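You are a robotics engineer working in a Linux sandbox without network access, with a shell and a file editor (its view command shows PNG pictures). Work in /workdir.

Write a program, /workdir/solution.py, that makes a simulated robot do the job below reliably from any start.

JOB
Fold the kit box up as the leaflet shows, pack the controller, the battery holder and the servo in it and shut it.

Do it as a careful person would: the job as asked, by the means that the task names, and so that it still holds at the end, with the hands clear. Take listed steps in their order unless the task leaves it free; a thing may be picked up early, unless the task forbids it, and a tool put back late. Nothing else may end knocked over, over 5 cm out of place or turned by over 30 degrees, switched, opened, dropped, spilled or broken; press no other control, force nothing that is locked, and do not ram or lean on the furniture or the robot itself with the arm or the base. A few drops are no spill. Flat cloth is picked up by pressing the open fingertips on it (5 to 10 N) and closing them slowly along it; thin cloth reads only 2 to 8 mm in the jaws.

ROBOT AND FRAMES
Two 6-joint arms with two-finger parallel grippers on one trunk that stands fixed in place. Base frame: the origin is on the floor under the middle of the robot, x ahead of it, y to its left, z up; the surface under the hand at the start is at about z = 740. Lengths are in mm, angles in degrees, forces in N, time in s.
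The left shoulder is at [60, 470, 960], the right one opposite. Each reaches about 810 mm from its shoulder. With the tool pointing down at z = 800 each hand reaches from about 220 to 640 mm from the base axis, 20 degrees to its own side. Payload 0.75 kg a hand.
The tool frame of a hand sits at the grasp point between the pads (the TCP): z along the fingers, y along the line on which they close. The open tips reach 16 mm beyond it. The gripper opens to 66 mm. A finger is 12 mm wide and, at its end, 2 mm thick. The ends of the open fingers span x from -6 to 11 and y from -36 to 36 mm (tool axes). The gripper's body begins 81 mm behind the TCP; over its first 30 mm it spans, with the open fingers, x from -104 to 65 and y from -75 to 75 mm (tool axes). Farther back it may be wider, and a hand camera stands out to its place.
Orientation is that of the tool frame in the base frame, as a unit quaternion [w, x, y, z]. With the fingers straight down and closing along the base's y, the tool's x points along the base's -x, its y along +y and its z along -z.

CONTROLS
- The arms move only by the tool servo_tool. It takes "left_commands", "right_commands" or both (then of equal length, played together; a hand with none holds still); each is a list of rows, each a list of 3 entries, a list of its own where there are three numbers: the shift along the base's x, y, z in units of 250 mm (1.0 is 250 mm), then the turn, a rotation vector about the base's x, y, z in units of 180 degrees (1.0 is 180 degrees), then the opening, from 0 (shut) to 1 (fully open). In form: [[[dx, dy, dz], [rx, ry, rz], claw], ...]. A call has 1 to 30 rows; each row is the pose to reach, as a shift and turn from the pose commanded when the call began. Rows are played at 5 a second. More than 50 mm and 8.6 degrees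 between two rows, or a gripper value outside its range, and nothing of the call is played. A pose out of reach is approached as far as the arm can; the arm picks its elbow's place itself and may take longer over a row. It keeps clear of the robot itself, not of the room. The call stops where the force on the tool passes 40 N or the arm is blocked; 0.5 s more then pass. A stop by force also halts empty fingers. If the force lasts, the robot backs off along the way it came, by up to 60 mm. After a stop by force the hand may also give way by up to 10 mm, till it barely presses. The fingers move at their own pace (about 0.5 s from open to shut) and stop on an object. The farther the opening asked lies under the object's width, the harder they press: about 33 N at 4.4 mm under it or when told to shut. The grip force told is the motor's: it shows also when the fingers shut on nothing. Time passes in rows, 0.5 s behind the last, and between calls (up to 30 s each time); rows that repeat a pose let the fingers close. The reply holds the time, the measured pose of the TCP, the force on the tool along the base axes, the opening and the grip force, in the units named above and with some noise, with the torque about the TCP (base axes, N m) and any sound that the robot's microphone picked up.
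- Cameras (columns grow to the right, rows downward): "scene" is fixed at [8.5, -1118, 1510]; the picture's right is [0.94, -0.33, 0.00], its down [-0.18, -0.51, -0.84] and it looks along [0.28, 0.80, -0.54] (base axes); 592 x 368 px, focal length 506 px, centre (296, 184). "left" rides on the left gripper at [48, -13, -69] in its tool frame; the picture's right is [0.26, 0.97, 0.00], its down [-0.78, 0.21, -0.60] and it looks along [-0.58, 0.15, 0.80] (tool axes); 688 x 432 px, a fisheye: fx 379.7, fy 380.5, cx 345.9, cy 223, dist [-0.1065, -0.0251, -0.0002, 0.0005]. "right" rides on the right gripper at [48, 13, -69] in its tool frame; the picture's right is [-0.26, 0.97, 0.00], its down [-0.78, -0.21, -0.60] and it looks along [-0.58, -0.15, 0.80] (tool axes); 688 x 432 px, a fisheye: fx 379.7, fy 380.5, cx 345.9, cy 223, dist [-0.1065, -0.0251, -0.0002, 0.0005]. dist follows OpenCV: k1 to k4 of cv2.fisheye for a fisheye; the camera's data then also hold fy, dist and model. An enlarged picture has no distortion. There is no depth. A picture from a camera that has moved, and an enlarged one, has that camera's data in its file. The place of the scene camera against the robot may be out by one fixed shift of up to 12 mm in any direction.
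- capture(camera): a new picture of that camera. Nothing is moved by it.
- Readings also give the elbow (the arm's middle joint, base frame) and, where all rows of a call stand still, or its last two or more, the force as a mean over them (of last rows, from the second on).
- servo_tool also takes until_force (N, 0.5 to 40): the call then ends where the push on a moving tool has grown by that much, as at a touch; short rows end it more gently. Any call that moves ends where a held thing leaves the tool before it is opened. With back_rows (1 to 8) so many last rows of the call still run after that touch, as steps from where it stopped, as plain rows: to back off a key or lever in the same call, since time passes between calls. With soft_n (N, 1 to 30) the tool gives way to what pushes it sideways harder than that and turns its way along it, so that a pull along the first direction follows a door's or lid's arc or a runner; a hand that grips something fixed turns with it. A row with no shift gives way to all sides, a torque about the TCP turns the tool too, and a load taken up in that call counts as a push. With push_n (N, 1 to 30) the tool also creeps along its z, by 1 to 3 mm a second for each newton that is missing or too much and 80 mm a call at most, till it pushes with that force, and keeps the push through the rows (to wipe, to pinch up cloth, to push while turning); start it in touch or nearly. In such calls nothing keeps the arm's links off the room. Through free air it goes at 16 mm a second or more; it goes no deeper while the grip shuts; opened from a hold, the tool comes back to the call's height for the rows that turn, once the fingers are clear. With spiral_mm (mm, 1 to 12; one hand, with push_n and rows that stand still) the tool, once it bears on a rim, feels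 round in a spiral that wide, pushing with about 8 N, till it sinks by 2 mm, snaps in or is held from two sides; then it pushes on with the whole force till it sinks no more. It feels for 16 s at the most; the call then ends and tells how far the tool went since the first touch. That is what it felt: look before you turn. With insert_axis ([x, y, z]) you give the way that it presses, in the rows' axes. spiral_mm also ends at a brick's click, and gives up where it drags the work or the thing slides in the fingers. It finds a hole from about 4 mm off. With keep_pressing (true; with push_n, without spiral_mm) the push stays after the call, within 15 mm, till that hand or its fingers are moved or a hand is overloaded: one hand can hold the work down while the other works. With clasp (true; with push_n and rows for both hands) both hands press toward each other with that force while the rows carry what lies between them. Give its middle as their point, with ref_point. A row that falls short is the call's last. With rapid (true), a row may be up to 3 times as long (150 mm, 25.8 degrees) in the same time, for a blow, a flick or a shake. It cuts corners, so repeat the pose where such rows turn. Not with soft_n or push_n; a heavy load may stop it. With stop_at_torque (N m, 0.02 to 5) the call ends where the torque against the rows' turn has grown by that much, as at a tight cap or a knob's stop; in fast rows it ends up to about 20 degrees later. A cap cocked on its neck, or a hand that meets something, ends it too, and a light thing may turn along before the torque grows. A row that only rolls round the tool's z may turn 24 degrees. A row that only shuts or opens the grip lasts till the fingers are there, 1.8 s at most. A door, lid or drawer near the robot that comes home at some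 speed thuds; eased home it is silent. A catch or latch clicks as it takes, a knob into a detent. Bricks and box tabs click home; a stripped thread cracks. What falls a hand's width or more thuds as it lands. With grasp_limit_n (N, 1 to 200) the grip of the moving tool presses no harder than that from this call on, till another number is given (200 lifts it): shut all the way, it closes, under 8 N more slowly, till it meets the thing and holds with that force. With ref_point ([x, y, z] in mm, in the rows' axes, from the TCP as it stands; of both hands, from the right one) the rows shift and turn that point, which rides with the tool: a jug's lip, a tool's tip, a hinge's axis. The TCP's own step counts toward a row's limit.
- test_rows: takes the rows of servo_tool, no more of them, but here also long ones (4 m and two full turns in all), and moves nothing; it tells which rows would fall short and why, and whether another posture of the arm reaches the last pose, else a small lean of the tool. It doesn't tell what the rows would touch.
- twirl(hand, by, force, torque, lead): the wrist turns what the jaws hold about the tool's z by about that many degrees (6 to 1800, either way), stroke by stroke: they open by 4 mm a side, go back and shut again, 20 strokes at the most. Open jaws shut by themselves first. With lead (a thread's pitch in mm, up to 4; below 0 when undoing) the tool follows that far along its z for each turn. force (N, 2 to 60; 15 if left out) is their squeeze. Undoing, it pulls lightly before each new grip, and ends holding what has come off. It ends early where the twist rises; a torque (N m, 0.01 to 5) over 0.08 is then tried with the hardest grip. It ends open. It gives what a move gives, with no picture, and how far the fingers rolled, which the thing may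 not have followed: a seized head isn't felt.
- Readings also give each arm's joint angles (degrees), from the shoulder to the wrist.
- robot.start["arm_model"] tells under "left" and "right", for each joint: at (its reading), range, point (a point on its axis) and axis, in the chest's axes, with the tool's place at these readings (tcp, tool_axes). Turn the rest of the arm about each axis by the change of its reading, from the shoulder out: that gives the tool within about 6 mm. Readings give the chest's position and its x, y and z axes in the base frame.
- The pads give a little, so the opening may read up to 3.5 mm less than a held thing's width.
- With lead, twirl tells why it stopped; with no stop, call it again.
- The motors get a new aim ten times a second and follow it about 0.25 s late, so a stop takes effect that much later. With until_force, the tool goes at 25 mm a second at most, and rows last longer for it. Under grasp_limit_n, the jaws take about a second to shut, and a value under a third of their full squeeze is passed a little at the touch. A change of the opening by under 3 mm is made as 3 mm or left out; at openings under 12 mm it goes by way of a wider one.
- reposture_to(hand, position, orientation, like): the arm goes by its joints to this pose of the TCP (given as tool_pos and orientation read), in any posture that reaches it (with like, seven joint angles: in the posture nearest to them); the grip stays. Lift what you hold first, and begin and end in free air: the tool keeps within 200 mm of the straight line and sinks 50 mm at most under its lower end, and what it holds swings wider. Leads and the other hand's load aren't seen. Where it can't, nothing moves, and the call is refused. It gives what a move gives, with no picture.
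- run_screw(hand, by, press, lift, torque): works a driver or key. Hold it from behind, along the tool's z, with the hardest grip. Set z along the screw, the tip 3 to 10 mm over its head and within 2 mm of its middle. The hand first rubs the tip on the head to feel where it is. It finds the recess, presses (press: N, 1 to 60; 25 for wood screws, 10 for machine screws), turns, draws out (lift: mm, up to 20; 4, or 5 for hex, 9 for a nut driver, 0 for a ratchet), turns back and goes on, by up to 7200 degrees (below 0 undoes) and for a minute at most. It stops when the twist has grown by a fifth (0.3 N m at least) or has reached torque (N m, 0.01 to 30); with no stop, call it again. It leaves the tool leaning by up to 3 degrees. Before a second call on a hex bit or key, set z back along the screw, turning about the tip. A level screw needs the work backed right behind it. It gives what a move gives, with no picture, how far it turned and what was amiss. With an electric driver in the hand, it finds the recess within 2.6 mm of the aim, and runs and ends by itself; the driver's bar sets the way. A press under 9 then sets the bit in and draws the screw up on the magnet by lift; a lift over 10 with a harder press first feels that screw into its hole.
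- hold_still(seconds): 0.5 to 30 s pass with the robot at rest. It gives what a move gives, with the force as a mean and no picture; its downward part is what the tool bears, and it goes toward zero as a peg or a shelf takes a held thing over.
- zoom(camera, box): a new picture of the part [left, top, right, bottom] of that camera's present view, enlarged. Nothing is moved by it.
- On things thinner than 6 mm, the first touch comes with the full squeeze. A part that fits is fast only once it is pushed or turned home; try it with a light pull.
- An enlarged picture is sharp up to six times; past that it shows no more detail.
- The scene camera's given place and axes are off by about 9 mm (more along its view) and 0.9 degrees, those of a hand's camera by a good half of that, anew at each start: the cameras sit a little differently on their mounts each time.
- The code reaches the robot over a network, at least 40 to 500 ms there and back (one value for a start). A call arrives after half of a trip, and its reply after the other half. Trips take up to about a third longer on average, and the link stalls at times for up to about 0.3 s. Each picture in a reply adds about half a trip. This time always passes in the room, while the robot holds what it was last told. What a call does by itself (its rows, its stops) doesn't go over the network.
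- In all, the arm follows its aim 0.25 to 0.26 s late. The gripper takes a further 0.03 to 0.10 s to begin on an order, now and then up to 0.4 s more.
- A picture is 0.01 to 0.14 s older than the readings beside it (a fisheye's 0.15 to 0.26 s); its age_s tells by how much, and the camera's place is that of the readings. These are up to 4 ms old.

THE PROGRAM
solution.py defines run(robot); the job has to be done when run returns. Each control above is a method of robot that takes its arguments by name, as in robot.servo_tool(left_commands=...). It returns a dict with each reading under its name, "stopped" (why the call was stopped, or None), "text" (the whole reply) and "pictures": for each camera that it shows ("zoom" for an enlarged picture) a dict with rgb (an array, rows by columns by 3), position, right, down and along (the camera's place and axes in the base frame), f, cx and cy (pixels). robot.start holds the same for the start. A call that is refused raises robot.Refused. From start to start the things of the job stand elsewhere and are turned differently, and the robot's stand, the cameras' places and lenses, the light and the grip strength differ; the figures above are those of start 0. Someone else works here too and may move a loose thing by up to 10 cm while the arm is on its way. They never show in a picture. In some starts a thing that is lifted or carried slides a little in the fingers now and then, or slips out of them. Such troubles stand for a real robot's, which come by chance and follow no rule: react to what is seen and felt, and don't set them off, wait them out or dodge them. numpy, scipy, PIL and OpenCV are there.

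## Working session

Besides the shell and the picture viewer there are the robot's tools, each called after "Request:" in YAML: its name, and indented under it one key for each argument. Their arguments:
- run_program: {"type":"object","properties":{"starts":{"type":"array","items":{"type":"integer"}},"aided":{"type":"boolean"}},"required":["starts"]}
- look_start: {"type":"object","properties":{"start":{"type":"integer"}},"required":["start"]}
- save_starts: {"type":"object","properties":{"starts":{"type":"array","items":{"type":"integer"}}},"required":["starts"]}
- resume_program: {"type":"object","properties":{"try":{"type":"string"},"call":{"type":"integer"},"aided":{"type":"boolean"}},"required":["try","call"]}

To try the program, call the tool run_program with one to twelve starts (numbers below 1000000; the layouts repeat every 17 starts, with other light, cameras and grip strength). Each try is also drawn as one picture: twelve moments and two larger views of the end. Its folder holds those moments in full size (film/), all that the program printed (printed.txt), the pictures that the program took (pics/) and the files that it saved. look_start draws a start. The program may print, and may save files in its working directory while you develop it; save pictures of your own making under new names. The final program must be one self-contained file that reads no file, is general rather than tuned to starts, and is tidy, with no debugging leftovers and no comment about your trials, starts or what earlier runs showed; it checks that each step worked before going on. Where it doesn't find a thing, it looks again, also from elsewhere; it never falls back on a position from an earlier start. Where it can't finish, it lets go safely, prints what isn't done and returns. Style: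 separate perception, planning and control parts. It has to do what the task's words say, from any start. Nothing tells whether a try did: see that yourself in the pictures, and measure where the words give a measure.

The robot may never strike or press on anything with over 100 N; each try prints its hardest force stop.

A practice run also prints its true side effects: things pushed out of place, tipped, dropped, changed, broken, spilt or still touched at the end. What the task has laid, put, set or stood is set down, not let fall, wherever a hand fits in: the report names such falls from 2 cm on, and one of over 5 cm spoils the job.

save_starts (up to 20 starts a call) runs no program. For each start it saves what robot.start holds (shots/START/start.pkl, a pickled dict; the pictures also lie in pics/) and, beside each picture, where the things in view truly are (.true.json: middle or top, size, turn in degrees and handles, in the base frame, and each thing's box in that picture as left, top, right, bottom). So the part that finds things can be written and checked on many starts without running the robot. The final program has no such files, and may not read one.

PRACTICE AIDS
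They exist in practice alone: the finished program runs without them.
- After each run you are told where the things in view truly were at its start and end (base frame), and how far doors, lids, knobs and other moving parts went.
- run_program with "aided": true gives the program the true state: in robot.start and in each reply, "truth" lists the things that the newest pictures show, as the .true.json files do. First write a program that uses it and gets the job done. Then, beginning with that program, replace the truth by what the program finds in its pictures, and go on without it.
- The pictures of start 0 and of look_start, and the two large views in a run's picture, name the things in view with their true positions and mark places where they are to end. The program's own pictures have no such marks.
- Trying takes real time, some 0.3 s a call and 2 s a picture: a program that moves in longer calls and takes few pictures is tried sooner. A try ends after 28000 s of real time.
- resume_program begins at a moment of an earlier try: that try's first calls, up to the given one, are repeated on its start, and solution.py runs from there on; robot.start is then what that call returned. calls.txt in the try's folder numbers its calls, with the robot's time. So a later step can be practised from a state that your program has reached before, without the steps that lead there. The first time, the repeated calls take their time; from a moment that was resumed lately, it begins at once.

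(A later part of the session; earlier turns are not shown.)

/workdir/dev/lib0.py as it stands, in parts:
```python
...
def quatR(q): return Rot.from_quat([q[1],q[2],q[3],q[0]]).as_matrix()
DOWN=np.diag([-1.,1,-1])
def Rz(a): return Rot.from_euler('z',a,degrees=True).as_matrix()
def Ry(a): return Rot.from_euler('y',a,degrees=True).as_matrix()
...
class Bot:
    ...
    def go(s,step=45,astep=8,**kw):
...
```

View /tmp/a.png

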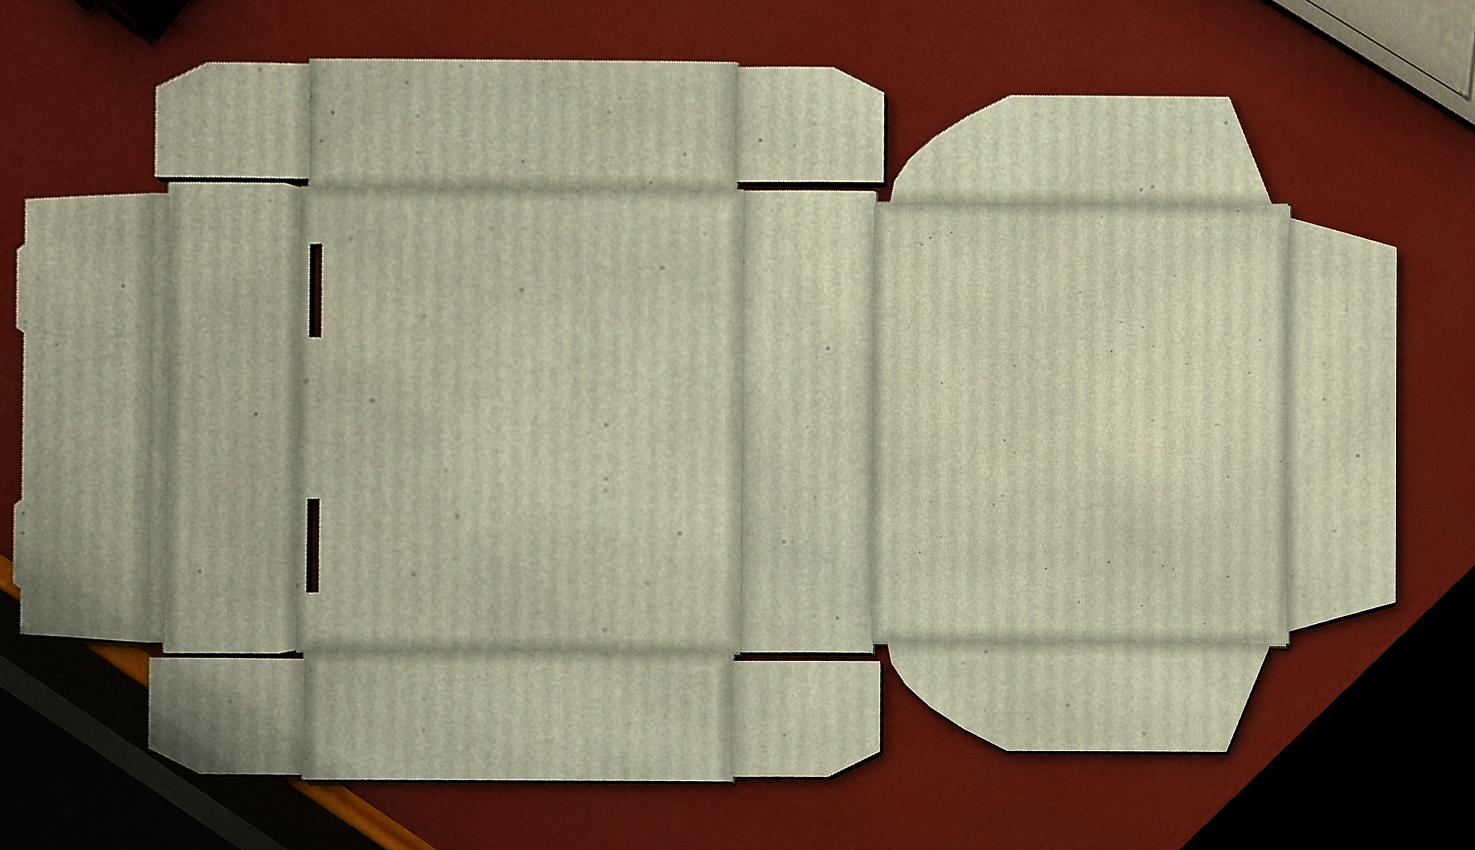

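```bash
cd /workdir
cat >> dev/lib0.py <<'E'
SIDE={'left':-1,'right':1}
def fk(h,q):
    s=SIDE[h]; R=Rz(s*q[0]); p=np.array([60,-470.*s,960]); R=R@Ry(q[1]); p=p+R@[60,0,300]
    R=R@Ry(q[2]); p=p+R@[0,0,300]; R=R@Rz(s*q[3])@Ry(q[4])@Rz(s*q[5]); return p+R@[0,0,199.7],R
def ik(h,p,R):
    s=SIDE[h]; w=np.array(p)-R[:,2]*199.7-[60,-470.*s,960]; a=np.degrees(np.arctan2(w[1],w[0])); r=np.hypot(w[0],w[1]); d=np.linalg.norm(w); L=np.hypot(60,300)
    if d>L+300-1: return None
    e=np.degrees(np.arccos((d*d-L*L-300**2)/(2*L*300))); b=np.degrees(np.arctan2(r,w[2])-np.arccos((d*d+L*L-300**2)/(2*L*d)))
    q2=b-11.31; q3=e+11.31; M=(Rz(a)@Ry(q2+q3)).T@R
    q4,q5,q6=Rot.from_matrix(M).as_euler('ZYZ',degrees=True)
    return np.array([s*a,q2,q3,s*q4,q5,s*q6])
def okq(q): return q is not None and q[1]<68 and 15<q[4]<123 and abs(q[5])<170 and abs(q[3])<170
E
cat dev/lib0.py > solution.py; cat >> solution.py <<'E'
def run(robot):
    b=Bot(robot); log=[]; rng=np.random.default_rng(1)
    t={x['name']:x for x in robot.start['truth']}; c=np.array(t['kit box']['centre'])
    park={'left':(np.array([330,400,1000]),DOWN,1),'right':(np.array([330,-400,1000]),DOWN,1)}
    b.go(**park)
    for h in('right','left'):
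        s=SIDE[h]; poses=[]
        while len(poses)<22:
            yaw=rng.uniform(-60,170)*s; R=Rot.from_rotvec([*rng.uniform(-35,35,2),0],degrees=True).as_matrix()@Rz(yaw)@DOWN
            p=np.array([rng.uniform(270,440),c[1]+rng.uniform(-280,200),rng.uniform(815,900)])
            cam=p+R@[48,0,-69]; d=R@[-0.45,0,0.89]; hit=cam+d*(740-cam[2])/d[2]
            w=p-R[:,2]*150
            if okq(ik(h,p,R)) and d[2]<-0.75 and abs(hit[0]-c[0])<110 and -200<hit[1]-c[1]<130 and 260<w[0]<460: poses.append((yaw*s,p,R))
        poses.sort(key=lambda x:x[0])
        for _,p,R in poses:
            b.go(**{h:(p,R,1)}); r0=b.last
            r=robot.hold_still(seconds=0.5)
            pic=robot.capture(camera=h)['pictures'][h]
            log.append(dict(h=h,cmd=(p,R),r0=r0,r=r,pic=pic))
            if r0['stopped']: print(r0['stopped'])
        b.go(**{h:(p+[0,0,80],R,1)}); b.go(**{h:park[h]})
    pickle.dump(dict(start=robot.start,log=log,scene=robot.capture(camera='scene')['pictures']['scene']),open('log.pkl','wb'))
E
sed -i "/print('wall'/d" solution.py dev/lib0.py
```

```text
(no output)
```

Request:
run_program:
  starts: [14,10]
  aided: true

```text
start 14: the program ran to its end; ended at 150 s after 138 calls; force stops 0; side effects: none; picture: runs/005_start14/film.png
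truly, at the start (base frame, mm): kit box middle [388.0, -5.0, 741.0], turned 162.0 degrees; controller middle [630.0, 164.0, 750.0], turned 20.0 degrees; kit box inside top [388.0, -7.0, 743.0], turned 162.0 degrees; battery holder middle [434.0, 233.0, 750.0], turned -120.0 degrees; servo middle [321.0, 323.0, 750.0], turned 115.0 degrees; kit box back wall middle [354.0, -112.0, 741.0], turned to -0.0 degrees (shut 90.0, open 0.0); kit box right side middle [277.0, 31.0, 741.0], turned to 0.0 degrees (shut 90.0, open 0.0); kit box right back ear middle [243.0, -76.0, 741.0], turned to 0.0 degrees (shut 90.0, open 0.0); kit box front wall middle [422.0, 102.0, 741.0], turned to -0.0 degrees (shut 90.0, open 0.0); kit box left side middle [500.0, -41.0, 741.0], turned to 0.0 degrees (shut 90.0, open 0.0); kit box left back ear middle [466.0, -147.0, 741.0], turned to 0.0 degrees (shut 90.0, open 0.0); kit box right front ear middle [311.0, 138.0, 741.0], turned to -0.0 degrees (shut 90.0, open 0.0); kit box wall top middle [431.0, 130.0, 741.0], turned to -0.0 degrees (shut 90.0, open 0.0); kit box lid middle [321.0, -214.0, 741.0], turned to 0.0 degrees (shut 90.0, open 0.0); kit box inner wall middle [440.0, 157.0, 741.0], turned to -0.0 degrees (shut 90.0, open 0.0); kit box left front ear middle [534.0, 67.0, 741.0], turned to -0.0 degrees (shut 90.0, open 0.0)
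truly, at the end (base frame, mm): kit box middle [388.0, -5.0, 741.0], turned 162.0 degrees; controller middle [630.0, 164.0, 750.0], turned 20.0 degrees; kit box inside top [388.0, -7.0, 743.0], turned 162.0 degrees; battery holder middle [434.0, 233.0, 750.0], turned -120.0 degrees; servo middle [321.0, 323.0, 750.0], turned 115.0 degrees; kit box lid flap middle [290.0, -311.0, 741.0], turned to 0.0 degrees (shut 90.0, open 0.0); kit box left lid wing middle [422.0, -249.0, 741.0], turned to 0.0 degrees (shut 90.0, open 0.0); kit box lid middle [321.0, -214.0, 741.0], turned to 0.0 degrees (shut 90.0, open 0.0); kit box right lid wing middle [219.0, -184.0, 741.0], turned to 0.0 degrees (shut 90.0, open 0.0); kit box right front ear middle [311.0, 138.0, 741.0], turned to -0.0 degrees (shut 90.0, open 0.0); kit box inner wall middle [440.0, 157.0, 741.0], turned to -0.0 degrees (shut 90.0, open 0.0); kit box wall top middle [431.0, 130.0, 741.0], turned to -0.0 degrees (shut 90.0, open 0.0); kit box left back ear middle [466.0, -147.0, 741.0], turned to 0.0 degrees (shut 90.0, open 0.0); kit box back wall middle [354.0, -112.0, 741.0], turned to -0.0 degrees (shut 90.0, open 0.0); kit box front wall middle [422.0, 102.0, 741.0], turned to -0.0 degrees (shut 90.0, open 0.0); kit box right back ear middle [243.0, -76.0, 741.0], turned to 0.0 degrees (shut 90.0, open 0.0)
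truly, parts that move: kit box back wall turns from 90 (shut) to 0 (open) degrees: -0 at the start, -0 to -0 on the way, -0 at the end; kit box right side turns from 90 (shut) to 0 (open) degrees: 0 at the start, 0 to 0 on the way, 0 at the end; kit box right back ear turns from 90 (shut) to 0 (open) degrees: 0 at the start, 0 to 0 on the way, 0 at the end; kit box front wall turns from 90 (shut) to 0 (open) degrees: -0 at the start, -0 to -0 on the way, -0 at the end; kit box left side turns from 90 (shut) to 0 (open) degrees: 0 at the start, 0 to 0 on the way, 0 at the end; kit box left back ear turns from 90 (shut) to 0 (open) degrees: 0 at the start, 0 to 0 on the way, 0 at the end; kit box right front ear turns from 90 (shut) to 0 (open) degrees: -0 at the start, -0 to -0 on the way, -0 at the end; kit box wall top turns from 90 (shut) to 0 (open) degrees: -0 at the start, -0 to -0 on the way, -0 at the end

start 10: the program ran to its end; ended at 137 s after 138 calls; force stops 0; side effects: none; picture: runs/005_start10/film.png
truly, at the start (base frame, mm): kit box middle [354.0, 13.0, 741.0], turned 163.0 degrees; controller middle [519.0, 284.0, 750.0], turned -27.0 degrees; kit box inside top [353.0, 12.0, 743.0], turned 163.0 degrees; battery holder middle [499.0, 377.0, 750.0], turned 14.0 degrees; servo middle [282.0, 243.0, 750.0], turned -48.0 degrees; kit box right side middle [241.0, 47.0, 741.0], turned to 0.0 degrees (shut 90.0, open 0.0); kit box back wall middle [321.0, -94.0, 741.0], turned to -0.0 degrees (shut 90.0, open 0.0); kit box right back ear middle [209.0, -60.0, 741.0], turned to 0.0 degrees (shut 90.0, open 0.0); kit box front wall middle [386.0, 121.0, 741.0], turned to -0.0 degrees (shut 90.0, open 0.0); kit box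 right front ear middle [274.0, 155.0, 741.0], turned to -0.0 degrees (shut 90.0, open 0.0); kit box left side middle [466.0, -20.0, 741.0], turned to 0.0 degrees (shut 90.0, open 0.0); kit box wall top middle [394.0, 149.0, 741.0], turned to -0.0 degrees (shut 90.0, open 0.0); kit box left back ear middle [434.0, -127.0, 741.0], turned to 0.0 degrees (shut 90.0, open 0.0); kit box lid middle [291.0, -197.0, 741.0], turned to 0.0 degrees (shut 90.0, open 0.0); kit box right lid wing middle [187.0, -169.0, 741.0], turned to 0.0 degrees (shut 90.0, open 0.0); kit box inner wall middle [402.0, 176.0, 741.0], turned to -0.0 degrees (shut 90.0, open 0.0)
truly, at the end (base frame, mm): kit box middle [354.0, 13.0, 741.0], turned 163.0 degrees; controller middle [519.0, 284.0, 750.0], turned -27.0 degrees; kit box inside top [353.0, 12.0, 743.0], turned 163.0 degrees; battery holder middle [499.0, 377.0, 750.0], turned 14.0 degrees; servo middle [282.0, 243.0, 750.0], turned -48.0 degrees; kit box lid flap middle [261.0, -295.0, 741.0], turned to 0.0 degrees (shut 90.0, open 0.0); kit box left lid wing middle [392.0, -231.0, 741.0], turned to 0.0 degrees (shut 90.0, open 0.0); kit box lid middle [291.0, -197.0, 741.0], turned to 0.0 degrees (shut 90.0, open 0.0); kit box inner wall middle [402.0, 176.0, 741.0], turned to -0.0 degrees (shut 90.0, open 0.0); kit box right front ear middle [274.0, 155.0, 741.0], turned to -0.0 degrees (shut 90.0, open 0.0); kit box wall top middle [394.0, 149.0, 741.0], turned to -0.0 degrees (shut 90.0, open 0.0); kit box right lid wing middle [187.0, -169.0, 741.0], turned to 0.0 degrees (shut 90.0, open 0.0); kit box front wall middle [386.0, 121.0, 741.0], turned to -0.0 degrees (shut 90.0, open 0.0); kit box left back ear middle [434.0,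 -127.0, 741.0], turned to 0.0 degrees (shut 90.0, open 0.0); kit box back wall middle [321.0, -94.0, 741.0], turned to -0.0 degrees (shut 90.0, open 0.0); kit box left front ear middle [498.0, 87.0, 741.0], turned to -0.0 degrees (shut 90.0, open 0.0)
truly, parts that move: kit box right side turns from 90 (shut) to 0 (open) degrees: 0 at the start, 0 to 0 on the way, 0 at the end; kit box back wall turns from 90 (shut) to 0 (open) degrees: -0 at the start, -0 to -0 on the way, -0 at the end; kit box right back ear turns from 90 (shut) to 0 (open) degrees: 0 at the start, 0 to 0 on the way, 0 at the end; kit box front wall turns from 90 (shut) to 0 (open) degrees: -0 at the start, -0 to -0 on the way, -0 at the end; kit box right front ear turns from 90 (shut) to 0 (open) degrees: -0 at the start, -0 to -0 on the way, -0 at the end; kit box left side turns from 90 (shut) to 0 (open) degrees: 0 at the start, 0 to 0 on the way, 0 at the end; kit box wall top turns from 90 (shut) to 0 (open) degrees: -0 at the start, -0 to -0 on the way, -0 at the end; kit box left back ear turns from 90 (shut) to 0 (open) degrees: 0 at the start, 0 to 0 on the way, 0 at the end
```

```bash
cd /workdir; cat > dev/vis0.py <<'E'
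import sys; sys.path.insert(0,'/workdir/dev')
from lib0 import *
from scipy.optimize import least_squares
from scipy.ndimage import map_coordinates
def project(pic,Pc):
    if pic.get('model')=='fisheye':
        r=np.hypot(Pc[...,0],Pc[...,1])+1e-9; t=np.arctan2(r,Pc[...,2]); k=pic['dist']; t=np.minimum(t,1.3); t2=t*t
        d=t*(1+t2*(k[0]+t2*(k[1]+t2*(k[2]+t2*k[3]))))/r
        return np.stack([pic['cx']+pic['f']*d*Pc[...,0],pic['cy']+pic['fy']*d*Pc[...,1]],-1)
    return np.stack([pic['cx']+pic['f']*Pc[...,0]/Pc[...,2],pic['cy']+pic['f']*Pc[...,1]/Pc[...,2]],-1)
def campose(pic): return np.array(pic['position'],float),np.stack([pic['right'],pic['down'],pic['along']],1)
HALF=[(0,195.4),(33,195.4),(35,198.2),(65,198.2),(67,195.4),(85.5,195.4),(88.5,138.5),(92.5,138.5),(92.5,100),(94.7,100),(94.7,144.5),(130,144.5),(140,125),(140,84.5),(142.3,84.5),(142.3,-84.5),(140,-84.5),(140,-122.5),(130,-142),(94.7,-142),(94.7,-100),(91,-100),(91,-139),(87,-139),(87,-145),(96,-147),(103.5,-152),(114,-164),(129,-192),(129,-278.5),(87,-295),(87,-302.5),(81.5,-302.5),(70,-344),(0,-344)]
OUT=np.array(HALF+[(-u,v) for u,v in HALF[-2:0:-1]])
def samples(step=5):
    P=[];N=[]
    for a,b in zip(OUT,np.roll(OUT,-1,0)):
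        L=np.linalg.norm(b-a)
        if L<9 or abs(a[1])==100 or abs(b[1])==100: continue
        t=(b-a)/L
        for s in np.linspace(3,L-3,max(1,int(L/step))): P.append([*(a+t*s),0]); N.append([-t[1],t[0],0])
    return np.array(P),np.array(N)
def whiteness(rgb): return rgb[...,1].astype('f')
def fit_cam(pic,p,R,c,th,verbose=False):
    P,N=samples(); P=P@Rz(th).T+c; N=N@Rz(th).T
    g=cv2.GaussianBlur(whiteness(pic['rgb']),(0,0),0.7); rgb=pic['rgb'].astype('f'); red=cv2.GaussianBlur(rgb[...,0]-rgb[...,1],(0,0),1)
    x=np.zeros(6)
    def pr(x,P): return project(pic,(P-p-x[:3])@(Rot.from_rotvec(x[3:],degrees=True).as_matrix()@R))
    for w in (35,25,16,10,5,4):
        q=pr(x,P); n=pr(x,P+np.cross(N,[0,0,1]))-q; n=np.stack([n[:,1],-n[:,0]],1); n/=np.linalg.norm(n,axis=1)[:,None]; n*=np.sign(((pr(x,P+N)-q)*n).sum(1))[:,None]
        s=np.arange(-w-5,w+5.1,.5); Q=q[:,None]+s[None,:,None]*n[:,None]
        G=map_coordinates(g,[Q[...,1],Q[...,0]],order=1,cval=np.nan); Rd=map_coordinates(red,[Q[...,1],Q[...,0]],order=1,cval=0)
        D=np.nan_to_num(G[:,8:-12]-G[:,12:-8]); i=(D*(Rd[:,20:]>25)).argmax(1).clip(1,D.shape[1]-2); k=np.arange(len(P))
        a,b,cc=D[k,i-1],D[k,i],D[k,i+1]; ok=(b>30)&(Rd[k,i+20]>25)&(b>=a)&(b>=cc)
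        m=q+n*(s[i+10]+.25*(a-cc)/(a-2*b+cc-1e-6))[:,None]
        f=lambda x: np.r_[((pr(x,P[ok])-m[ok])*n[ok]).sum(1),x[:3]/30*w/4,x[3:]/10]
        r=least_squares(f,x,loss='cauchy',f_scale=w/6); x=r.x
    cov=np.linalg.inv(r.jac.T@r.jac)
    return x,ok.sum(),np.median(abs(r.fun[:-6])),np.sqrt(np.diag(cov)),(P[ok],m[ok],n[ok]),pr(x,P),pr(0*x,P)
E
cat > dev/cal1.py <<'E'
from vis0 import *
np.set_printoptions(precision=1,suppress=True,linewidth=200,floatmode='fixed')
for st,c,th in((14,[388,-5,742.8],-17.85),(10,[353.7,13.3,742.8],-16.65)):
    L=pickle.load(open(f'/workdir/runs/005_start{st}/log.pkl','rb')); ims=[]
    for e in L['log']:
        h=e['h']; pic=e['pic']; p,R=campose(pic); x,n,res,sd,obs,q,q0=fit_cam(pic,p,R,np.array(c),th); e['obs']=obs; e['x']=x; e['res']=res
        r=e['r']; tp=np.array(r[h+'_tool_pos']); TR=quatR(r[h+'_orientation']); tip=tp+TR[:,2]*16
        dt=Rot.from_rotvec(x[3:],degrees=True).apply(tip-p)+p+x[:3]-tip
        if st==14: print(h[0],np.delete(r[h+'_joint angles'],2).astype(int),'cmderr',tp-e['cmd'][0],'tip',dt,'rot',x[3:],n,round(res,2))
        im=pic['rgb'][...,::-1].copy()
        for a in q: cv2.circle(im,tuple(np.round(a).astype(int)),1,(0,200,0),-1)
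        for a in q0: cv2.circle(im,tuple(np.round(a).astype(int)),1,(255,0,0),-1)
        ims.append(im)
    pickle.dump(L,open(f'/tmp/cal{st}.pkl','wb'))
cv2.imwrite('/tmp/a.png',np.vstack([np.hstack(ims[0:22:11]),np.hstack(ims[22:44:11])]))
E
python3 dev/cal1.py
```

```text
r [ 67  39  62  -3  75 118] cmderr [ 0.2 -0.9  7.0] tip [-2.7  0.7 -3.6] rot [-0.1 -0.6  0.7] 168 0.32
r [44 34 84 34 45 66] cmderr [-3.4 -1.4 -7.6] tip [-7.7  0.5 -6.8] rot [-0.5 -1.3  1.1] 115 0.12
r [57 47 55 -3 64 94] cmderr [-1.6 -1.9  3.9] tip [-2.9  0.9 -4.9] rot [-0.4 -0.8  0.9] 129 0.17
r [ 52  43  72 -15  65  88] cmderr [ -5.8  -3.9 -12.9] tip [-4.7 -0.6 -4.0] rot [-0.6 -1.2  1.2] 84 0.12
r [59 50 47 -1 87 87] cmderr [-0.3 -3.3  4.0] tip [-3.1 -2.8 -4.2] rot [-0.3 -0.9  0.7] 149 0.28
r [28 23 96 28 64 41] cmderr [-4.2  1.3 -3.5] tip [-7.5 -2.0 -7.2] rot [-1.2 -1.0  0.9] 143 0.14
r [52 30 81 -6 68 77] cmderr [-3.5 -1.5  6.5] tip [-3.7 -3.3 -4.8] rot [-0.5 -1.1  1.0] 132 0.16
r [56 40 75 -9 61 80] cmderr [-3.3 -4.5  7.2] tip [-3.3 -2.0 -4.5] rot [-0.4 -1.0  1.1] 96 0.15
r [ 46  22 110  13  22  54] cmderr [-4.3 -1.0 -5.3] tip [-5.6  1.5 -6.3] rot [-0.7 -1.2  0.9] 91 0.12
r [ 58  48  52 -10  93  73] cmderr [-0.1 -1.5  6.2] tip [-3.0 -4.1 -3.0] rot [-0.4 -1.1  0.8] 109 0.16
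r [ 47  26 102  -9  48  67] cmderr [-3.2 -3.6 -5.0] tip [-4.6 -2.5 -4.5] rot [-0.4 -1.1  1.5] 76 0.27
r [49 39 79 45 53 38] cmderr [ 0.8 -2.7  4.6] tip [-4.5  1.4 -6.2] rot [-1.2 -0.7  0.9] 121 0.22
r [ 56  49  44   5 108  70] cmderr [-0.2 -2.2  6.8] tip [-0.6 -4.9 -4.2] rot [-0.4 -0.6  0.3] 136 0.18
r [45 39 80 -6 64 58] cmderr [-5.3 -5.6 -9.5] tip [-4.8 -2.7 -2.7] rot [-0.3 -1.2  1.4] 74 0.3
r [ 54  23 100  -3  64  55] cmderr [ 1.5 -1.0 -2.2] tip [-1.3 -5.0 -4.4] rot [-0.2 -0.9  1.3] 113 0.19
r [42 23 93 19 76 33] cmderr [-2.7 -2.0  5.9] tip [-2.4 -5.3 -6.7] rot [-0.6 -0.7  0.9] 207 0.19
r [50 31 81  6 67 44] cmderr [-0.8 -2.6  9.0] tip [-1.7 -2.7 -5.6] rot [-0.6 -1.0  0.7] 136 0.18
r [44 34 81  3 51 -7] cmderr [-4.1  0.2  8.4] tip [ 0.5 -1.5 -5.4] rot [-0.5 -1.7  0.8] 115 0.2
r [ 49  21  95  13  56 -40] cmderr [ 1.7 -1.2 -5.3] tip [ 3.0 -1.2 -7.3] rot [ 0.2 -1.4  0.7] 152 0.17
r [ 47  28  86  -6  65 -46] cmderr [-2.7 -1.2  6.8] tip [ 4.1 -0.7 -5.7] rot [ 0.2 -1.5  1.0] 142 0.19
r [ 54  18 120 -42  34  -9] cmderr [-1.0 -3.9 -2.0] tip [ 3.0  3.4 -2.4] rot [ 0.2 -1.2  1.7] 92 0.23
r [ 52  24  89   7  51 -96] cmderr [-3.1 -1.5  6.7] tip [ 5.8  5.6 -3.3] rot [ 0.1 -0.8  1.3] 118 0.26
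l [ 47  52  39   9  99 106] cmderr [ 0.6  2.2 -1.5] tip [-7.0  6.8 -1.4] rot [-0.7  3.9  1.0] 96 0.14
l [ 64  42  75  -5  35 122] cmderr [ -1.3   6.3 -21.0] tip [  1.6   6.6 -11.3] rot [0.3 3.7 3.4] 88 0.21
l [ 64  58  34  12  64 111] cmderr [-1.2  2.7 -3.9] tip [ 1.5  2.9 -4.5] rot [0.5 5.8 0.7] 80 0.23
l [43 47 61 27 68 69] cmderr [ -1.8   2.9 -21.7] tip [-5.2  3.6  0.5] rot [-1.7  4.1  1.3] 98 0.16
l [60 43 64 -9 68 92] cmderr [ -2.6   4.8 -19.2] tip [-2.7 12.1 -9.4] rot [-0.1  4.1  2.9] 111 0.23
l [49 42 68 44 66 57] cmderr [-0.8  0.1  1.0] tip [-0.8 -0.7  5.6] rot [-1.0  5.0  0.9] 115 0.33
l [52 43 64 -2 65 77] cmderr [-2.8  3.3 -2.0] tip [-3.1  9.5 -8.6] rot [-0.5  4.3  2.8] 116 0.31
l [59 54 36 -2 96 69] cmderr [-0.4  1.8 -2.2] tip [-6.7 15.1 -6.2] rot [-0.5  3.7  1.0] 133 0.3
l [ 26  19 110  42  52  -3] cmderr [-1.8  0.9 -6.1] tip [ 2.9 -2.0  2.7] rot [-2.5  4.3  2.2] 161 0.24
l [50 34 87 -8 49 41] cmderr [-2.7  2.9 -0.3] tip [ -0.9  14.1 -10.5] rot [-0.7  3.4  2.9] 89 0.25
l [47 35 83 25 68 19] cmderr [-2.4  1.7  0.4] tip [-2.6  3.1  2.2] rot [-0.7  4.8  2.2] 173 0.2
l [51 35 79 32 54 16] cmderr [ -3.1   5.9 -19.1] tip [-0.9  1.4 -1.3] rot [-0.7  4.9  1.6] 150 0.16
l [41 46 61 12 87 15] cmderr [-2.7  1.4  2.3] tip [-3.3  7.0 -0.3] rot [-1.0  4.7  2.3] 100 0.18
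l [58 37 72 -8 69 26] cmderr [ -1.0   3.0 -16.8] tip [-0.1 11.6 -7.0] rot [0.2 4.5 3.2] 107 0.17
l [37 40 74 21 66 -9] cmderr [-4.5  0.8 -0.0] tip [-0.9  4.1 -2.2] rot [-1.4  4.7  2.2] 159 0.17
l [ 58  52  53 -26  83  23] cmderr [-1.6  3.9 -1.1] tip [-2.2 18.5 -8.2] rot [-0.5  3.5  3.1] 87 0.09
l [ 51  55  39  12 110   7] cmderr [-2.2  1.8  0.0] tip [-1.9 11.0  2.8] rot [-0.1  4.4  1.3] 99 0.2
l [ 49  40  76 -17  68   7] cmderr [ -5.0   4.7 -15.2] tip [-3.5 14.4 -5.6] rot [-0.3  4.0  3.8] 83 0.14
l [63 43 59  1 88 -1] cmderr [ 0.7  3.7 -0.6] tip [-0.7 11.8 -2.1] rot [0.5 4.6 2.2] 151 0.17
l [ 57  42  70  -3  70 -43] cmderr [ -4.2   2.4 -12.0] tip [ 0.7 10.0 -6.1] rot [-0.1  4.2  3.2] 96 0.19
l [ 64  42  63 -13  58 -66] cmderr [ -2.0   7.8 -25.4] tip [  5.7   7.6 -10.5] rot [0.3 4.2 3.1] 150 0.23
l [ 71  56  41 -39  96 -91] cmderr [ 0.4  2.6 -2.6] tip [  5.5  14.4 -10.6] rot [0.4 3.2 3.0] 132 0.23
```

View /tmp/a.png

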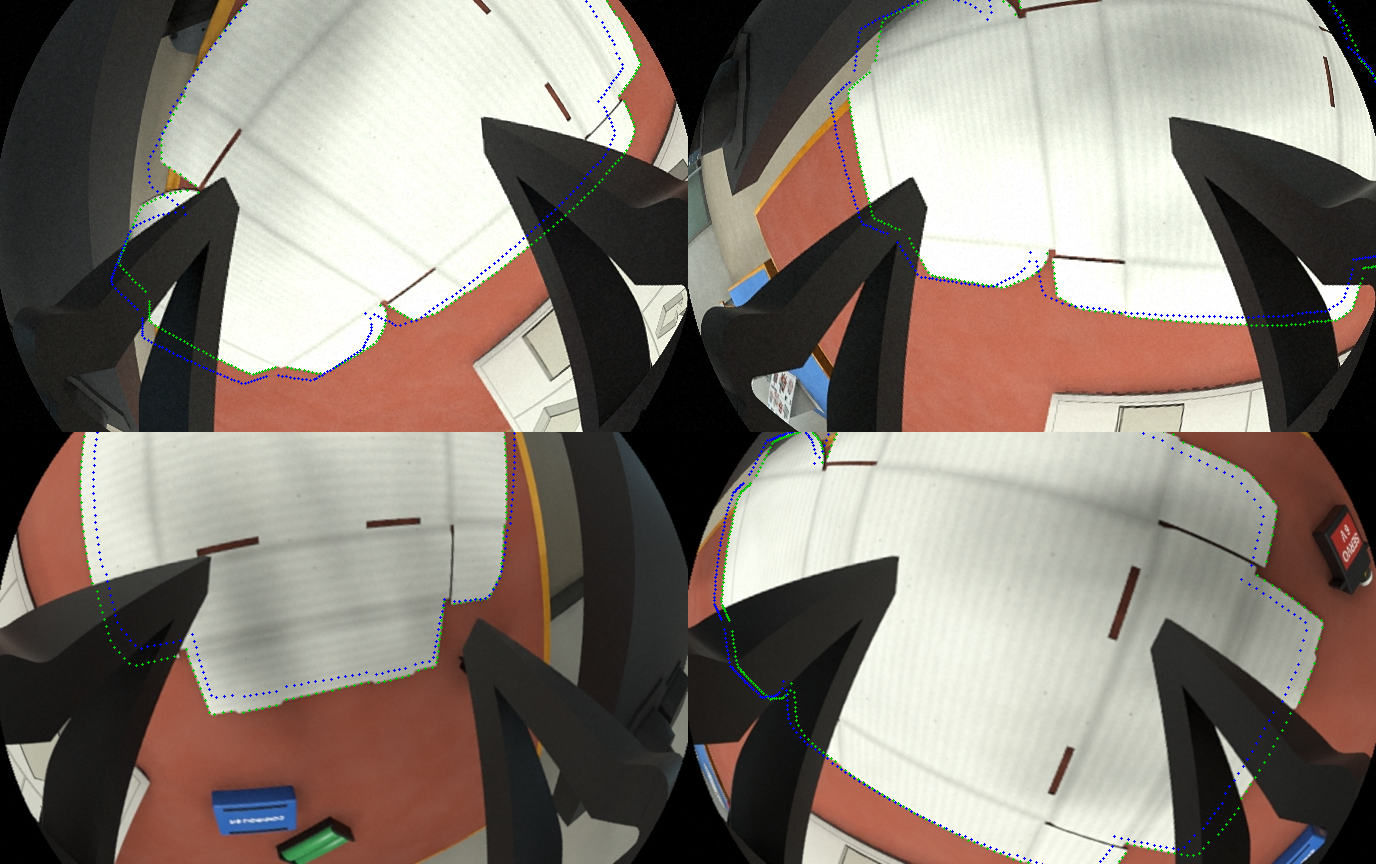

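```bash
cd /workdir; cat > dev/cal2.py <<'E'
from vis0 import *
np.set_printoptions(precision=2,suppress=True,linewidth=200,floatmode='fixed')
def frames(h,q):
    s=SIDE[h]; A=[];P=[]; p=np.array([60,-470.*s,960]); A.append([0,0,s]);P.append(p)
    R=Rz(s*q[0]); A.append(R[:,1]);P.append(p); R=R@Ry(q[1]); p=p+R@[60,0,300]; A.append(R[:,1]);P.append(p)
    R=R@Ry(q[2]); p=p+R@[0,0,300]; A.append(s*R[:,2]);P.append(p); R=R@Rz(s*q[3]); A.append(R[:,1]);P.append(p); R=R@Ry(q[4]); A.append(s*R[:,2]);P.append(p); R=R@Rz(s*q[5])
    return np.array(A),np.array(P),p+R@[0,0,199.7],R
def grav(h,q):
    A,P,t,R=frames(h,q); ms=[(1,.8,(P[1]+P[2]*2)/3),(2,.8,P[2]+(P[3]-P[2])*.35),(3,.32,P[2]+(P[3]-P[2])*.85),(4,.4,P[3]+R[:,2]*45),(5,.7,P[3]+R@[-15,0,110])]
    return np.array([sum(A[j]@np.cross((c-P[j])/1000,[0,0,-9.81*m]) for k,m,c in ms if k>=j) for j in range(6)])
if __name__=='__main__':
  for st in (14,10):
    L=pickle.load(open(f'/tmp/cal{st}.pkl','rb'))
    for h in('right','left'):
        E=[e for e in L['log'] if e['h']==h and e['res']<.4]
        D=[]
        for e in E:
            r=e['r']; tp=np.array(r[h+'_tool_pos']); TR=quatR(r[h+'_orientation']); p,R=campose(e['pic'])
            q=np.delete(r[h+'_joint angles'],2); e['fkerr']=np.r_[fk(h,q)[0]-tp,Rot.from_matrix(fk(h,q)[1]@TR.T).as_rotvec(degrees=True)]
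            D.append((ik(h,tp,TR),TR.T@(p-tp),TR.T@R,p+e['x'][:3],Rot.from_rotvec(e['x'][3:],degrees=True).as_matrix()@R,grav(h,q)))
        print(st,h,len(E),'fk',np.mean([e['fkerr'] for e in E],0),np.std([e['fkerr'] for e in E],0),'cam',np.mean([d[1] for d in D],0),np.std([d[1] for d in D],0))
        for name,n in(('off',12),('+flex',17),('+play',20),('+base',25)):
            def f(x):
                x=np.r_[x,np.zeros(30)]; o=[]
                for q,cp,cR,p,R,g in D:
                    dq=x[:6]+np.r_[0,x[12:17]]*g+np.r_[0,0,0,x[17:20]]*np.tanh(g/.03)
                    t,T=fk(h,q+dq); B=Rot.from_rotvec([x[23],x[24],0],degrees=True).as_matrix(); s0=np.array([60,-470*SIDE[h],960])
                    o.append(np.r_[B@(t+T@(cp+x[6:9])-s0)+s0+x[20:23]-p,3*Rot.from_matrix(B@T@Rot.from_rotvec(x[9:12],degrees=True).as_matrix()@cR@R.T).as_rotvec(degrees=True)])
                return np.r_[np.ravel(o),x[:n]*.1]
            r=least_squares(f,np.zeros(n),loss='soft_l1'); res=r.fun[:-n].reshape(-1,6)
            print('  ',name,res.std(0),r.x)
        if st==14:
          for e in E[:12]:
            qc=ik(h,*e['cmd']); print(np.delete(e['r0'][h+'_joint angles'],2)-qc,np.delete(e['r'][h+'_joint angles'],2)-qc,e['r'][h+'_force'])
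E
python3 dev/cal2.py
```

```text
14 right 22 fk [ 0.14  0.27 -0.16  0.01  0.05  0.06] [0.31 0.19 0.27 0.07 0.05 0.08] cam [ 47.83  12.88 -69.52] [0.20 0.25 0.18]
   off [2.07 1.10 0.79 0.49 0.88 0.59] [ 0.51 -0.39  0.67 -0.95 -0.89 -1.22  1.74 -2.75  5.38  0.44 -0.10  1.11]
   +flex [2.03 1.15 0.73 0.54 0.84 0.60] [ 0.50  0.03  0.60 -0.94 -0.93 -1.24  1.84 -2.76  4.73  0.43 -0.10  1.11 -0.03  0.01 -0.16 -0.34 -1.10]
   +play [2.03 1.14 0.72 0.54 0.85 0.60] [ 0.50  0.02  0.61 -0.95 -0.92 -1.23  1.83 -2.76  4.75  0.42 -0.10  1.11 -0.03  0.01 -0.26 -0.27 -2.49  0.03 -0.02  0.07]
   +base [1.67 1.07 0.75 0.68 0.66 0.54] [ 0.05 -2.46  0.95 -1.47 -0.43 -1.63  1.98 -2.93  3.52  0.39 -0.14  1.28  0.05 -0.05 -0.57 -0.61 -1.80 -0.03  0.03  0.19 -2.78  4.04 -5.19 -0.51  1.13]
[ 0.34 -0.78 -0.04 -1.21  1.19  0.38] [ 0.44 -0.28 -0.84 -1.21  1.39  0.68] [-7.8, -22.8, -1.9]
[ 0.57  0.28  0.56 -1.58 -0.77  1.69] [ 0.57  0.28  0.66 -1.28 -0.77  1.59] [9.5, 11.0, -1.6]
[ 0.21 -1.08  1.40 -0.60 -0.35  0.58] [ 0.31 -0.88  0.90 -1.00 -0.05  0.78] [-12.8, -22.4, -1.0]
[ 0.43  1.04  0.91 -0.42 -0.67  0.67] [ 0.43  0.84  1.31 -0.52 -0.67  0.67] [13.4, 18.6, -6.7]
[ 0.12 -1.73  2.52 -1.18 -1.30  0.12] [ 0.12 -1.33  1.82 -0.88 -0.80  0.12] [-16.1, -26.6, -2.0]
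[ 0.89  0.15  0.34 -0.65 -0.65  1.38] [ 0.59  0.05  0.54 -0.35 -0.55  1.08] [12.0, 8.8, -4.7]
[ 0.09 -1.64  1.49  0.18 -0.42 -0.08] [ 0.39 -1.24  0.89 -0.42  0.08  0.12] [-5.7, -8.9, 1.0]
[ 0.15 -1.83  1.81 -0.49  0.20  0.35] [ 0.25 -1.53  1.51 -0.59  0.20  0.45] [-10.0, -15.8, 2.2]
[ 0.67  0.67 -0.30 -1.92  0.69  2.06] [ 0.47  0.47  0.10 -1.22  0.39  1.66] [10.1, 12.6, -5.4]
[-0.04 -1.68  1.96 -0.13 -1.08 -0.10] [ 0.06 -1.18  0.96 -0.23 -0.38 -0.20] [-14.5, -24.8, -2.1]
[ 0.29  0.77 -0.28 -0.42  0.90  0.28] [ 0.19  0.47  0.42 -0.42  0.30  0.08] [10.9, 13.3, -4.7]
[-0.07 -1.42  1.52 -0.71 -1.11  0.72] [-0.07 -1.22  1.32 -0.21 -1.01  0.62] [-11.8, -15.5, 2.2]
14 left 22 fk [ 0.22 -0.17 -0.32  0.02 -0.00 -0.03] [0.30 0.29 0.26 0.07 0.06 0.07] cam [ 47.28 -12.39 -69.56] [0.56 0.50 0.33]
   off [1.99 1.97 1.16 1.22 1.62 0.94] [-1.71  0.52 -0.92  3.60  2.82  0.56  1.67  3.47  6.00  0.07  0.19  0.64]
   +flex [2.01 1.87 1.07 1.32 1.51 0.93] [-1.71  0.42 -0.75  3.59  2.83  0.88  1.81  3.79  5.47  0.05  0.18  1.01  0.02 -0.04 -0.38 -0.60  5.88]
   +play [1.96 1.88 1.08 1.33 1.54 0.95] [-1.71  0.42 -0.72  3.60  2.83  0.96  1.73  3.85  5.50  0.07  0.16  1.11  0.01 -0.04 -1.02 -0.57  0.65  0.19 -0.01  0.24]
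   +base [2.13 1.70 1.03 0.71 1.12 0.81] [-0.64  1.99 -0.42  3.52  2.27  0.89  1.82  3.20  7.41  0.24  0.06  0.03 -0.04 -0.26 -0.44 -0.25 -0.95 -0.00  0.02  0.07  6.52  8.09  9.77  0.08  0.26]
[ 0.20 -0.41  0.98 -1.27 -0.17 -0.31] [ 0.20  0.09  0.08 -1.27  0.13 -0.11] [-20.4, 22.9, -2.6]
[ 0.10  1.97 -0.23 -1.43  0.79  1.37] [ 0.20  1.97  0.07 -1.73  0.39  1.77] [8.3, -18.1, -4.3]
[ 0.47 -0.31  1.08 -1.97  0.09  1.18] [ 0.47  0.29 -0.22 -1.77  0.79  1.18] [-14.7, 29.1, -2.3]
[ 0.34  2.09  0.02 -1.19 -0.72  1.08] [ 0.24  1.99  0.12 -1.19 -0.62  0.88] [17.2, -16.6, -5.2]
[ 0.16  1.81  0.63 -0.35 -0.20  0.06] [ 0.16  1.81  0.53 -0.75 -0.10  0.06] [-0.6, 3.3, -5.0]
[ 0.42 -0.78  0.69 -1.21 -1.15  0.71] [ 0.32 -0.68  0.69 -0.81 -1.05  0.51] [-0.2, -1.6, 3.7]
[ 0.12 -0.56  1.56 -0.24 -0.61  0.24] [ 0.22 -0.56  1.46 -0.64 -0.61  0.24] [-13.4, 18.7, -1.3]
[ 0.13 -0.83  2.04 -0.58 -1.28  0.48] [ 0.13 -0.43  1.34 -0.48 -0.78  0.38] [-15.3, 28.0, -4.0]
[ 0.02  1.01 -0.23 -0.00 -0.02  0.31] [-0.08  0.81  0.07  0.10 -0.02  0.21] [12.6, -6.9, -5.6]
[-0.29 -0.75  1.54  0.79 -0.85 -0.60] [-0.09 -0.55  1.24  0.09 -0.65 -0.20] [-10.1, 13.4, 1.5]
[ 0.21 -0.79  1.37 -0.40 -1.10  0.39] [ 0.11 -0.59  1.07  0.10 -0.70  0.09] [-12.5, 12.2, 0.7]
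[-0.12  1.33  1.24 -0.21 -0.09  0.48] [-0.02  1.33  1.14 -0.21 -0.49  0.38] [3.7, -3.2, -4.8]
10 right 22 fk [ 0.27  0.19 -0.18 -0.01  0.03  0.04] [0.26 0.22 0.34 0.06 0.06 0.07] cam [ 48.11  12.76 -69.62] [0.41 0.27 0.16]
   off [1.46 1.33 1.29 0.84 1.19 0.57] [-1.54  0.29 -0.72  2.35  2.52 -1.56 -2.38 -2.80  3.25  0.66 -0.22 -0.36]
   +flex [1.40 1.39 0.97 0.94 0.99 0.59] [-1.55  1.43 -1.44  2.36  2.46 -1.99 -2.26 -2.49  2.66  0.70 -0.22  0.05 -0.10  0.16 -0.08  0.24  4.67]
   +play [1.39 1.40 0.97 0.94 0.99 0.61] [-1.55  1.44 -1.49  2.35  2.46 -1.97 -2.27 -2.48  2.65  0.69 -0.22  0.04 -0.10  0.17 -0.30  0.58  0.31  0.05 -0.08  0.20]
   +base [1.46 1.14 0.89 0.59 0.67 0.56] [-0.67  1.14 -0.29  2.15  2.15 -1.25 -2.68 -2.38  3.39  0.68 -0.25  0.21 -0.05  0.07  0.28 -0.02 -0.11 -0.03  0.02  0.14  7.18 -2.82  0.21  0.78 -0.21]
10 left 22 fk [ 0.25 -0.28 -0.25 -0.01  0.02 -0.06] [0.22 0.26 0.30 0.06 0.08 0.05] cam [ 47.79 -12.00 -69.71] [0.83 0.66 0.34]
   off [2.00 1.60 1.10 0.77 1.17 0.63] [-0.82 -0.58  0.57  2.40 -0.06 -0.16 -3.57  5.14  9.97 -0.19 -0.12  3.27]
   +flex [1.95 1.61 1.07 0.79 1.17 0.63] [-0.81 -0.48 -0.46  2.38 -0.10 -0.29 -3.57  5.16  9.97 -0.21 -0.09  3.15 -0.01  0.23 -0.14 -0.08  1.89]
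   +play [1.95 1.56 1.09 0.77 1.18 0.63] [-0.82 -0.52 -0.30  2.38 -0.07 -0.22 -3.57  5.20 10.07 -0.20 -0.09  3.24 -0.01  0.20 -0.45 -0.46 -3.20  0.10  0.10  0.28]
   +base [1.45 1.47 1.14 0.72 1.07 0.59] [-0.28  0.75  0.95  2.56  0.21 -1.60 -3.54  3.37  9.46 -0.17 -0.17  1.38 -0.01 -0.32 -0.33 -0.78 -5.41  0.06  0.23  0.43  1.76  5.84  0.36 -0.31 -0.56]
```

```bash
cd /workdir; cat > dev/cal3.py <<'E'
from cal2 import *
def tau(h,r):
    q=np.delete(r[h+'_joint angles'],2); A,P,t,R=frames(h,q); F=np.array(r.get(h+'_mean force',r[h+'_force'])); M=np.array(r[h+'_ft_torque'])
    return np.array([A[j]@(np.cross((t-P[j])/1000,F)+M) for j in range(6)])
if __name__=='__main__':
  for st in (14,10):
    L=pickle.load(open(f'/tmp/cal{st}.pkl','rb'))
    for h in('right','left'):
        E=[e for e in L['log'] if e['h']==h]
        for i,e in enumerate(E):
            for k in e['r0']:
                if 'reach' in k or 'clear' in k: print(i,k,e['r0'][k])
        print(st,h,L['start'][h+'_orientation'])
        dq=np.array([np.delete(e['r'][h+'_joint angles'],2)-ik(h,*e['cmd']) for e in E]); T=np.array([tau(h,e['r']) for e in E]); G=np.array([grav(h,ik(h,*e['cmd'])) for e in E]); T0=np.array([tau(h,e['r0']) for e in E])
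        for j in range(6):
            X=np.c_[np.ones(len(E)),T[:,j],G[:,j]]; b=np.linalg.lstsq(X,dq[:,j],rcond=1e-6)[0]
            print('  ',j,b,'res %.2f'%(X@b-dq[:,j]).std(),'tau',np.percentile(T0[:,j],[10,50,90]),np.percentile(T[:,j],[10,50,90]),'g',np.percentile(G[:,j],[10,90]))
  print(e['r']['text'])
E
python3 dev/cal3.py; cat > /tmp/f.py <<'E'
import pickle,numpy as np,cv2
o=[]
for h in('left','right'):
    acc=0
    for s in range(17):
        p=pickle.load(open(f'/workdir/shots/{s}/start.pkl','rb'))['pictures'][h]
        if h=='left' and s<5: print(p['f'],p['fy'],p['cx'],p['cy'],p['dist'])
        M=np.array([[380/p['f'],0,344-380/p['f']*p['cx']],[0,380/p['fy'],216-380/p['fy']*p['cy']]])
        im=cv2.warpAffine(p['rgb'],M,(688,432)); acc=acc+(im.max(2)>70)*15
    o.append(acc)
cv2.imwrite('/tmp/a.png',np.hstack(o).astype(np.uint8))
E
python3 /tmp/f.py
```

```text
14 right [-0.005, 0.0, 1.0, -0.006]
   0 [ 0.03 -0.09  0.00] res 0.41 tau [-0.83  0.17  0.95] [-0.89 -0.07  1.28] g [0.00 0.00]
   1 [ 2.91 -0.25 -0.29] res 0.71 tau [-0.50  1.24  2.92] [-0.44  0.94  3.17] g [ 8.65 11.83]
   2 [-1.35  0.03  0.38] res 1.09 tau [-5.11  4.83  6.87] [-5.14  4.38  6.98] g [4.00 4.72]
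   3 [ 0.07 -1.36  0.80] res 1.42 tau [-0.43 -0.02  0.39] [-0.48 -0.01  0.35] g [-0.26  0.20]
   4 [0.12 0.06 4.03] res 1.10 tau [-3.87  2.75  4.75] [-3.88  2.49  4.98] g [-0.14  0.25]
   5 [-0.20 -3.88 43.28] res 1.18 tau [-0.05 -0.01  0.05] [-0.04 -0.01  0.05] g [-0.03  0.04]
14 left [-0.004, 0.0, 1.0, 0.004]
   0 [0.00 0.07 0.00] res 0.23 tau [-2.15 -0.01  1.35] [-1.82 -0.14  1.55] g [0.00 0.00]
   1 [ 2.09 -0.07 -0.13] res 1.15 tau [-1.12  2.43  3.86] [-0.91  2.13  4.10] g [10.40 12.19]
   2 [ 5.09  0.06 -1.00] res 0.94 tau [-5.63  5.13  6.57] [-5.42  4.28  7.08] g [4.37 4.84]
   3 [-0.08  0.28  0.82] res 0.84 tau [-0.48 -0.05  0.58] [-0.36 -0.05  0.48] g [-0.33  0.25]
   4 [-0.21  0.03  1.83] res 0.85 tau [-3.97  3.01  5.20] [-3.56  2.76  5.80] g [-0.19  0.32]
   5 [-0.10 -2.95 14.54] res 0.57 tau [-0.03 -0.01  0.05] [-0.03 -0.00  0.07] g [-0.03  0.04]
10 right [-0.003, -0.001, 1.0, -0.007]
   0 [-0.10 -0.10  0.00] res 0.35 tau [-1.35  0.03  0.77] [-1.23  0.12  0.93] g [0.00 0.00]
   1 [ 2.85 -0.53 -0.24] res 0.83 tau [-0.23  0.94  3.63] [-0.34  1.07  3.41] g [ 8.90 12.22]
   2 [-2.94  0.15  0.70] res 1.13 tau [-5.22  4.80  6.85] [-5.27  4.75  7.02] g [4.07 4.76]
   3 [ 0.32 -1.54  1.30] res 1.26 tau [-0.52  0.03  0.28] [-0.41  0.02  0.21] g [-0.26  0.21]
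   4 [ 0.61 -0.14  1.85] res 1.43 tau [-3.80  2.86  5.28] [-4.00  3.07  5.57] g [-0.21  0.23]
   5 [ -0.44 -11.96  25.57] res 1.08 tau [-0.05 -0.00  0.06] [-0.07 -0.02  0.04] g [-0.03  0.04]
10 left [-0.004, 0.0, 1.0, 0.0]
   0 [-0.05  0.00  0.00] res 0.27 tau [-1.21  0.24  1.52] [-0.49 -0.00  1.53] g [0.00 0.00]
   1 [ 2.96 -0.09 -0.17] res 1.13 tau [-0.92  1.21  3.16] [-0.69  1.42  3.69] g [10.05 11.94]
   2 [ 4.59  0.05 -1.01] res 0.63 tau [-6.38  3.47  6.75] [-5.66  2.79  7.29] g [4.28 4.77]
   3 [-0.31 -0.13  1.02] res 0.88 tau [-0.30 -0.07  0.53] [-0.39 -0.09  0.49] g [-0.35  0.16]
   4 [0.07 0.03 1.40] res 0.57 tau [-4.44  1.67  5.22] [-4.11  1.35  5.65] g [-0.21  0.33]
   5 [ 0.09 -6.33 16.54] res 0.64 tau [-0.03 -0.00  0.05] [-0.04  0.02  0.06] g [-0.01  0.05]
t: 131.1
left_tool_pos: [351.8, 18.9, 889.1]
left_orientation: [-0.165, 0.927, 0.134, 0.308]
left_force: [-8.0, 22.7, 0.0]
left_mean force: [-8.09, 23.97, 0.44]
left_ft_torque: [-0.07, -0.1, -0.06]
left_gripper_width: 65.9
left_finger_force: 0.0
left_joint angles: [70.6, 50.1, 0.0, 52.8, -38.9, 91.0, -88.8]
left_elbow: [148.9, 217.1, 1106.9]
right_tool_pos: [329.3, -399.2, 1007.1]
right_orientation: [-0.005, 0.0, 1.0, 0.01]
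right_force: [2.2, 0.0, 0.1]
right_mean force: [2.16, 0.24, 0.16]
right_ft_torque: [0.02, 0.08, 0.03]
right_gripper_width: 65.9
right_finger_force: 0.0
right_joint angles: [13.9, -14.0, 0.0, 115.3, 1.2, 78.9, 13.6]
right_elbow: [45.1, -473.8, 1264.9]
chest position: [-0.1, -0.1, 960.1]
chest axes: [[1.0, 0.0, 0.0], [0.0, 1.0, 0.0], [0.0, 0.0, 1.0]]
379.7 380.5 345.9 223.0 [-0.1065 -0.0251 -0.0002  0.0005]
379.7 380.5 345.9 223.0 [-0.1065 -0.0251 -0.0002  0.0005]
379.7 380.5 345.9 223.0 [-0.1065 -0.0251 -0.0002  0.0005]
379.7 380.5 345.9 223.0 [-0.1065 -0.0251 -0.0002  0.0005]
379.7 380.5 345.9 223.0 [-0.1065 -0.0251 -0.0002  0.0005]
```

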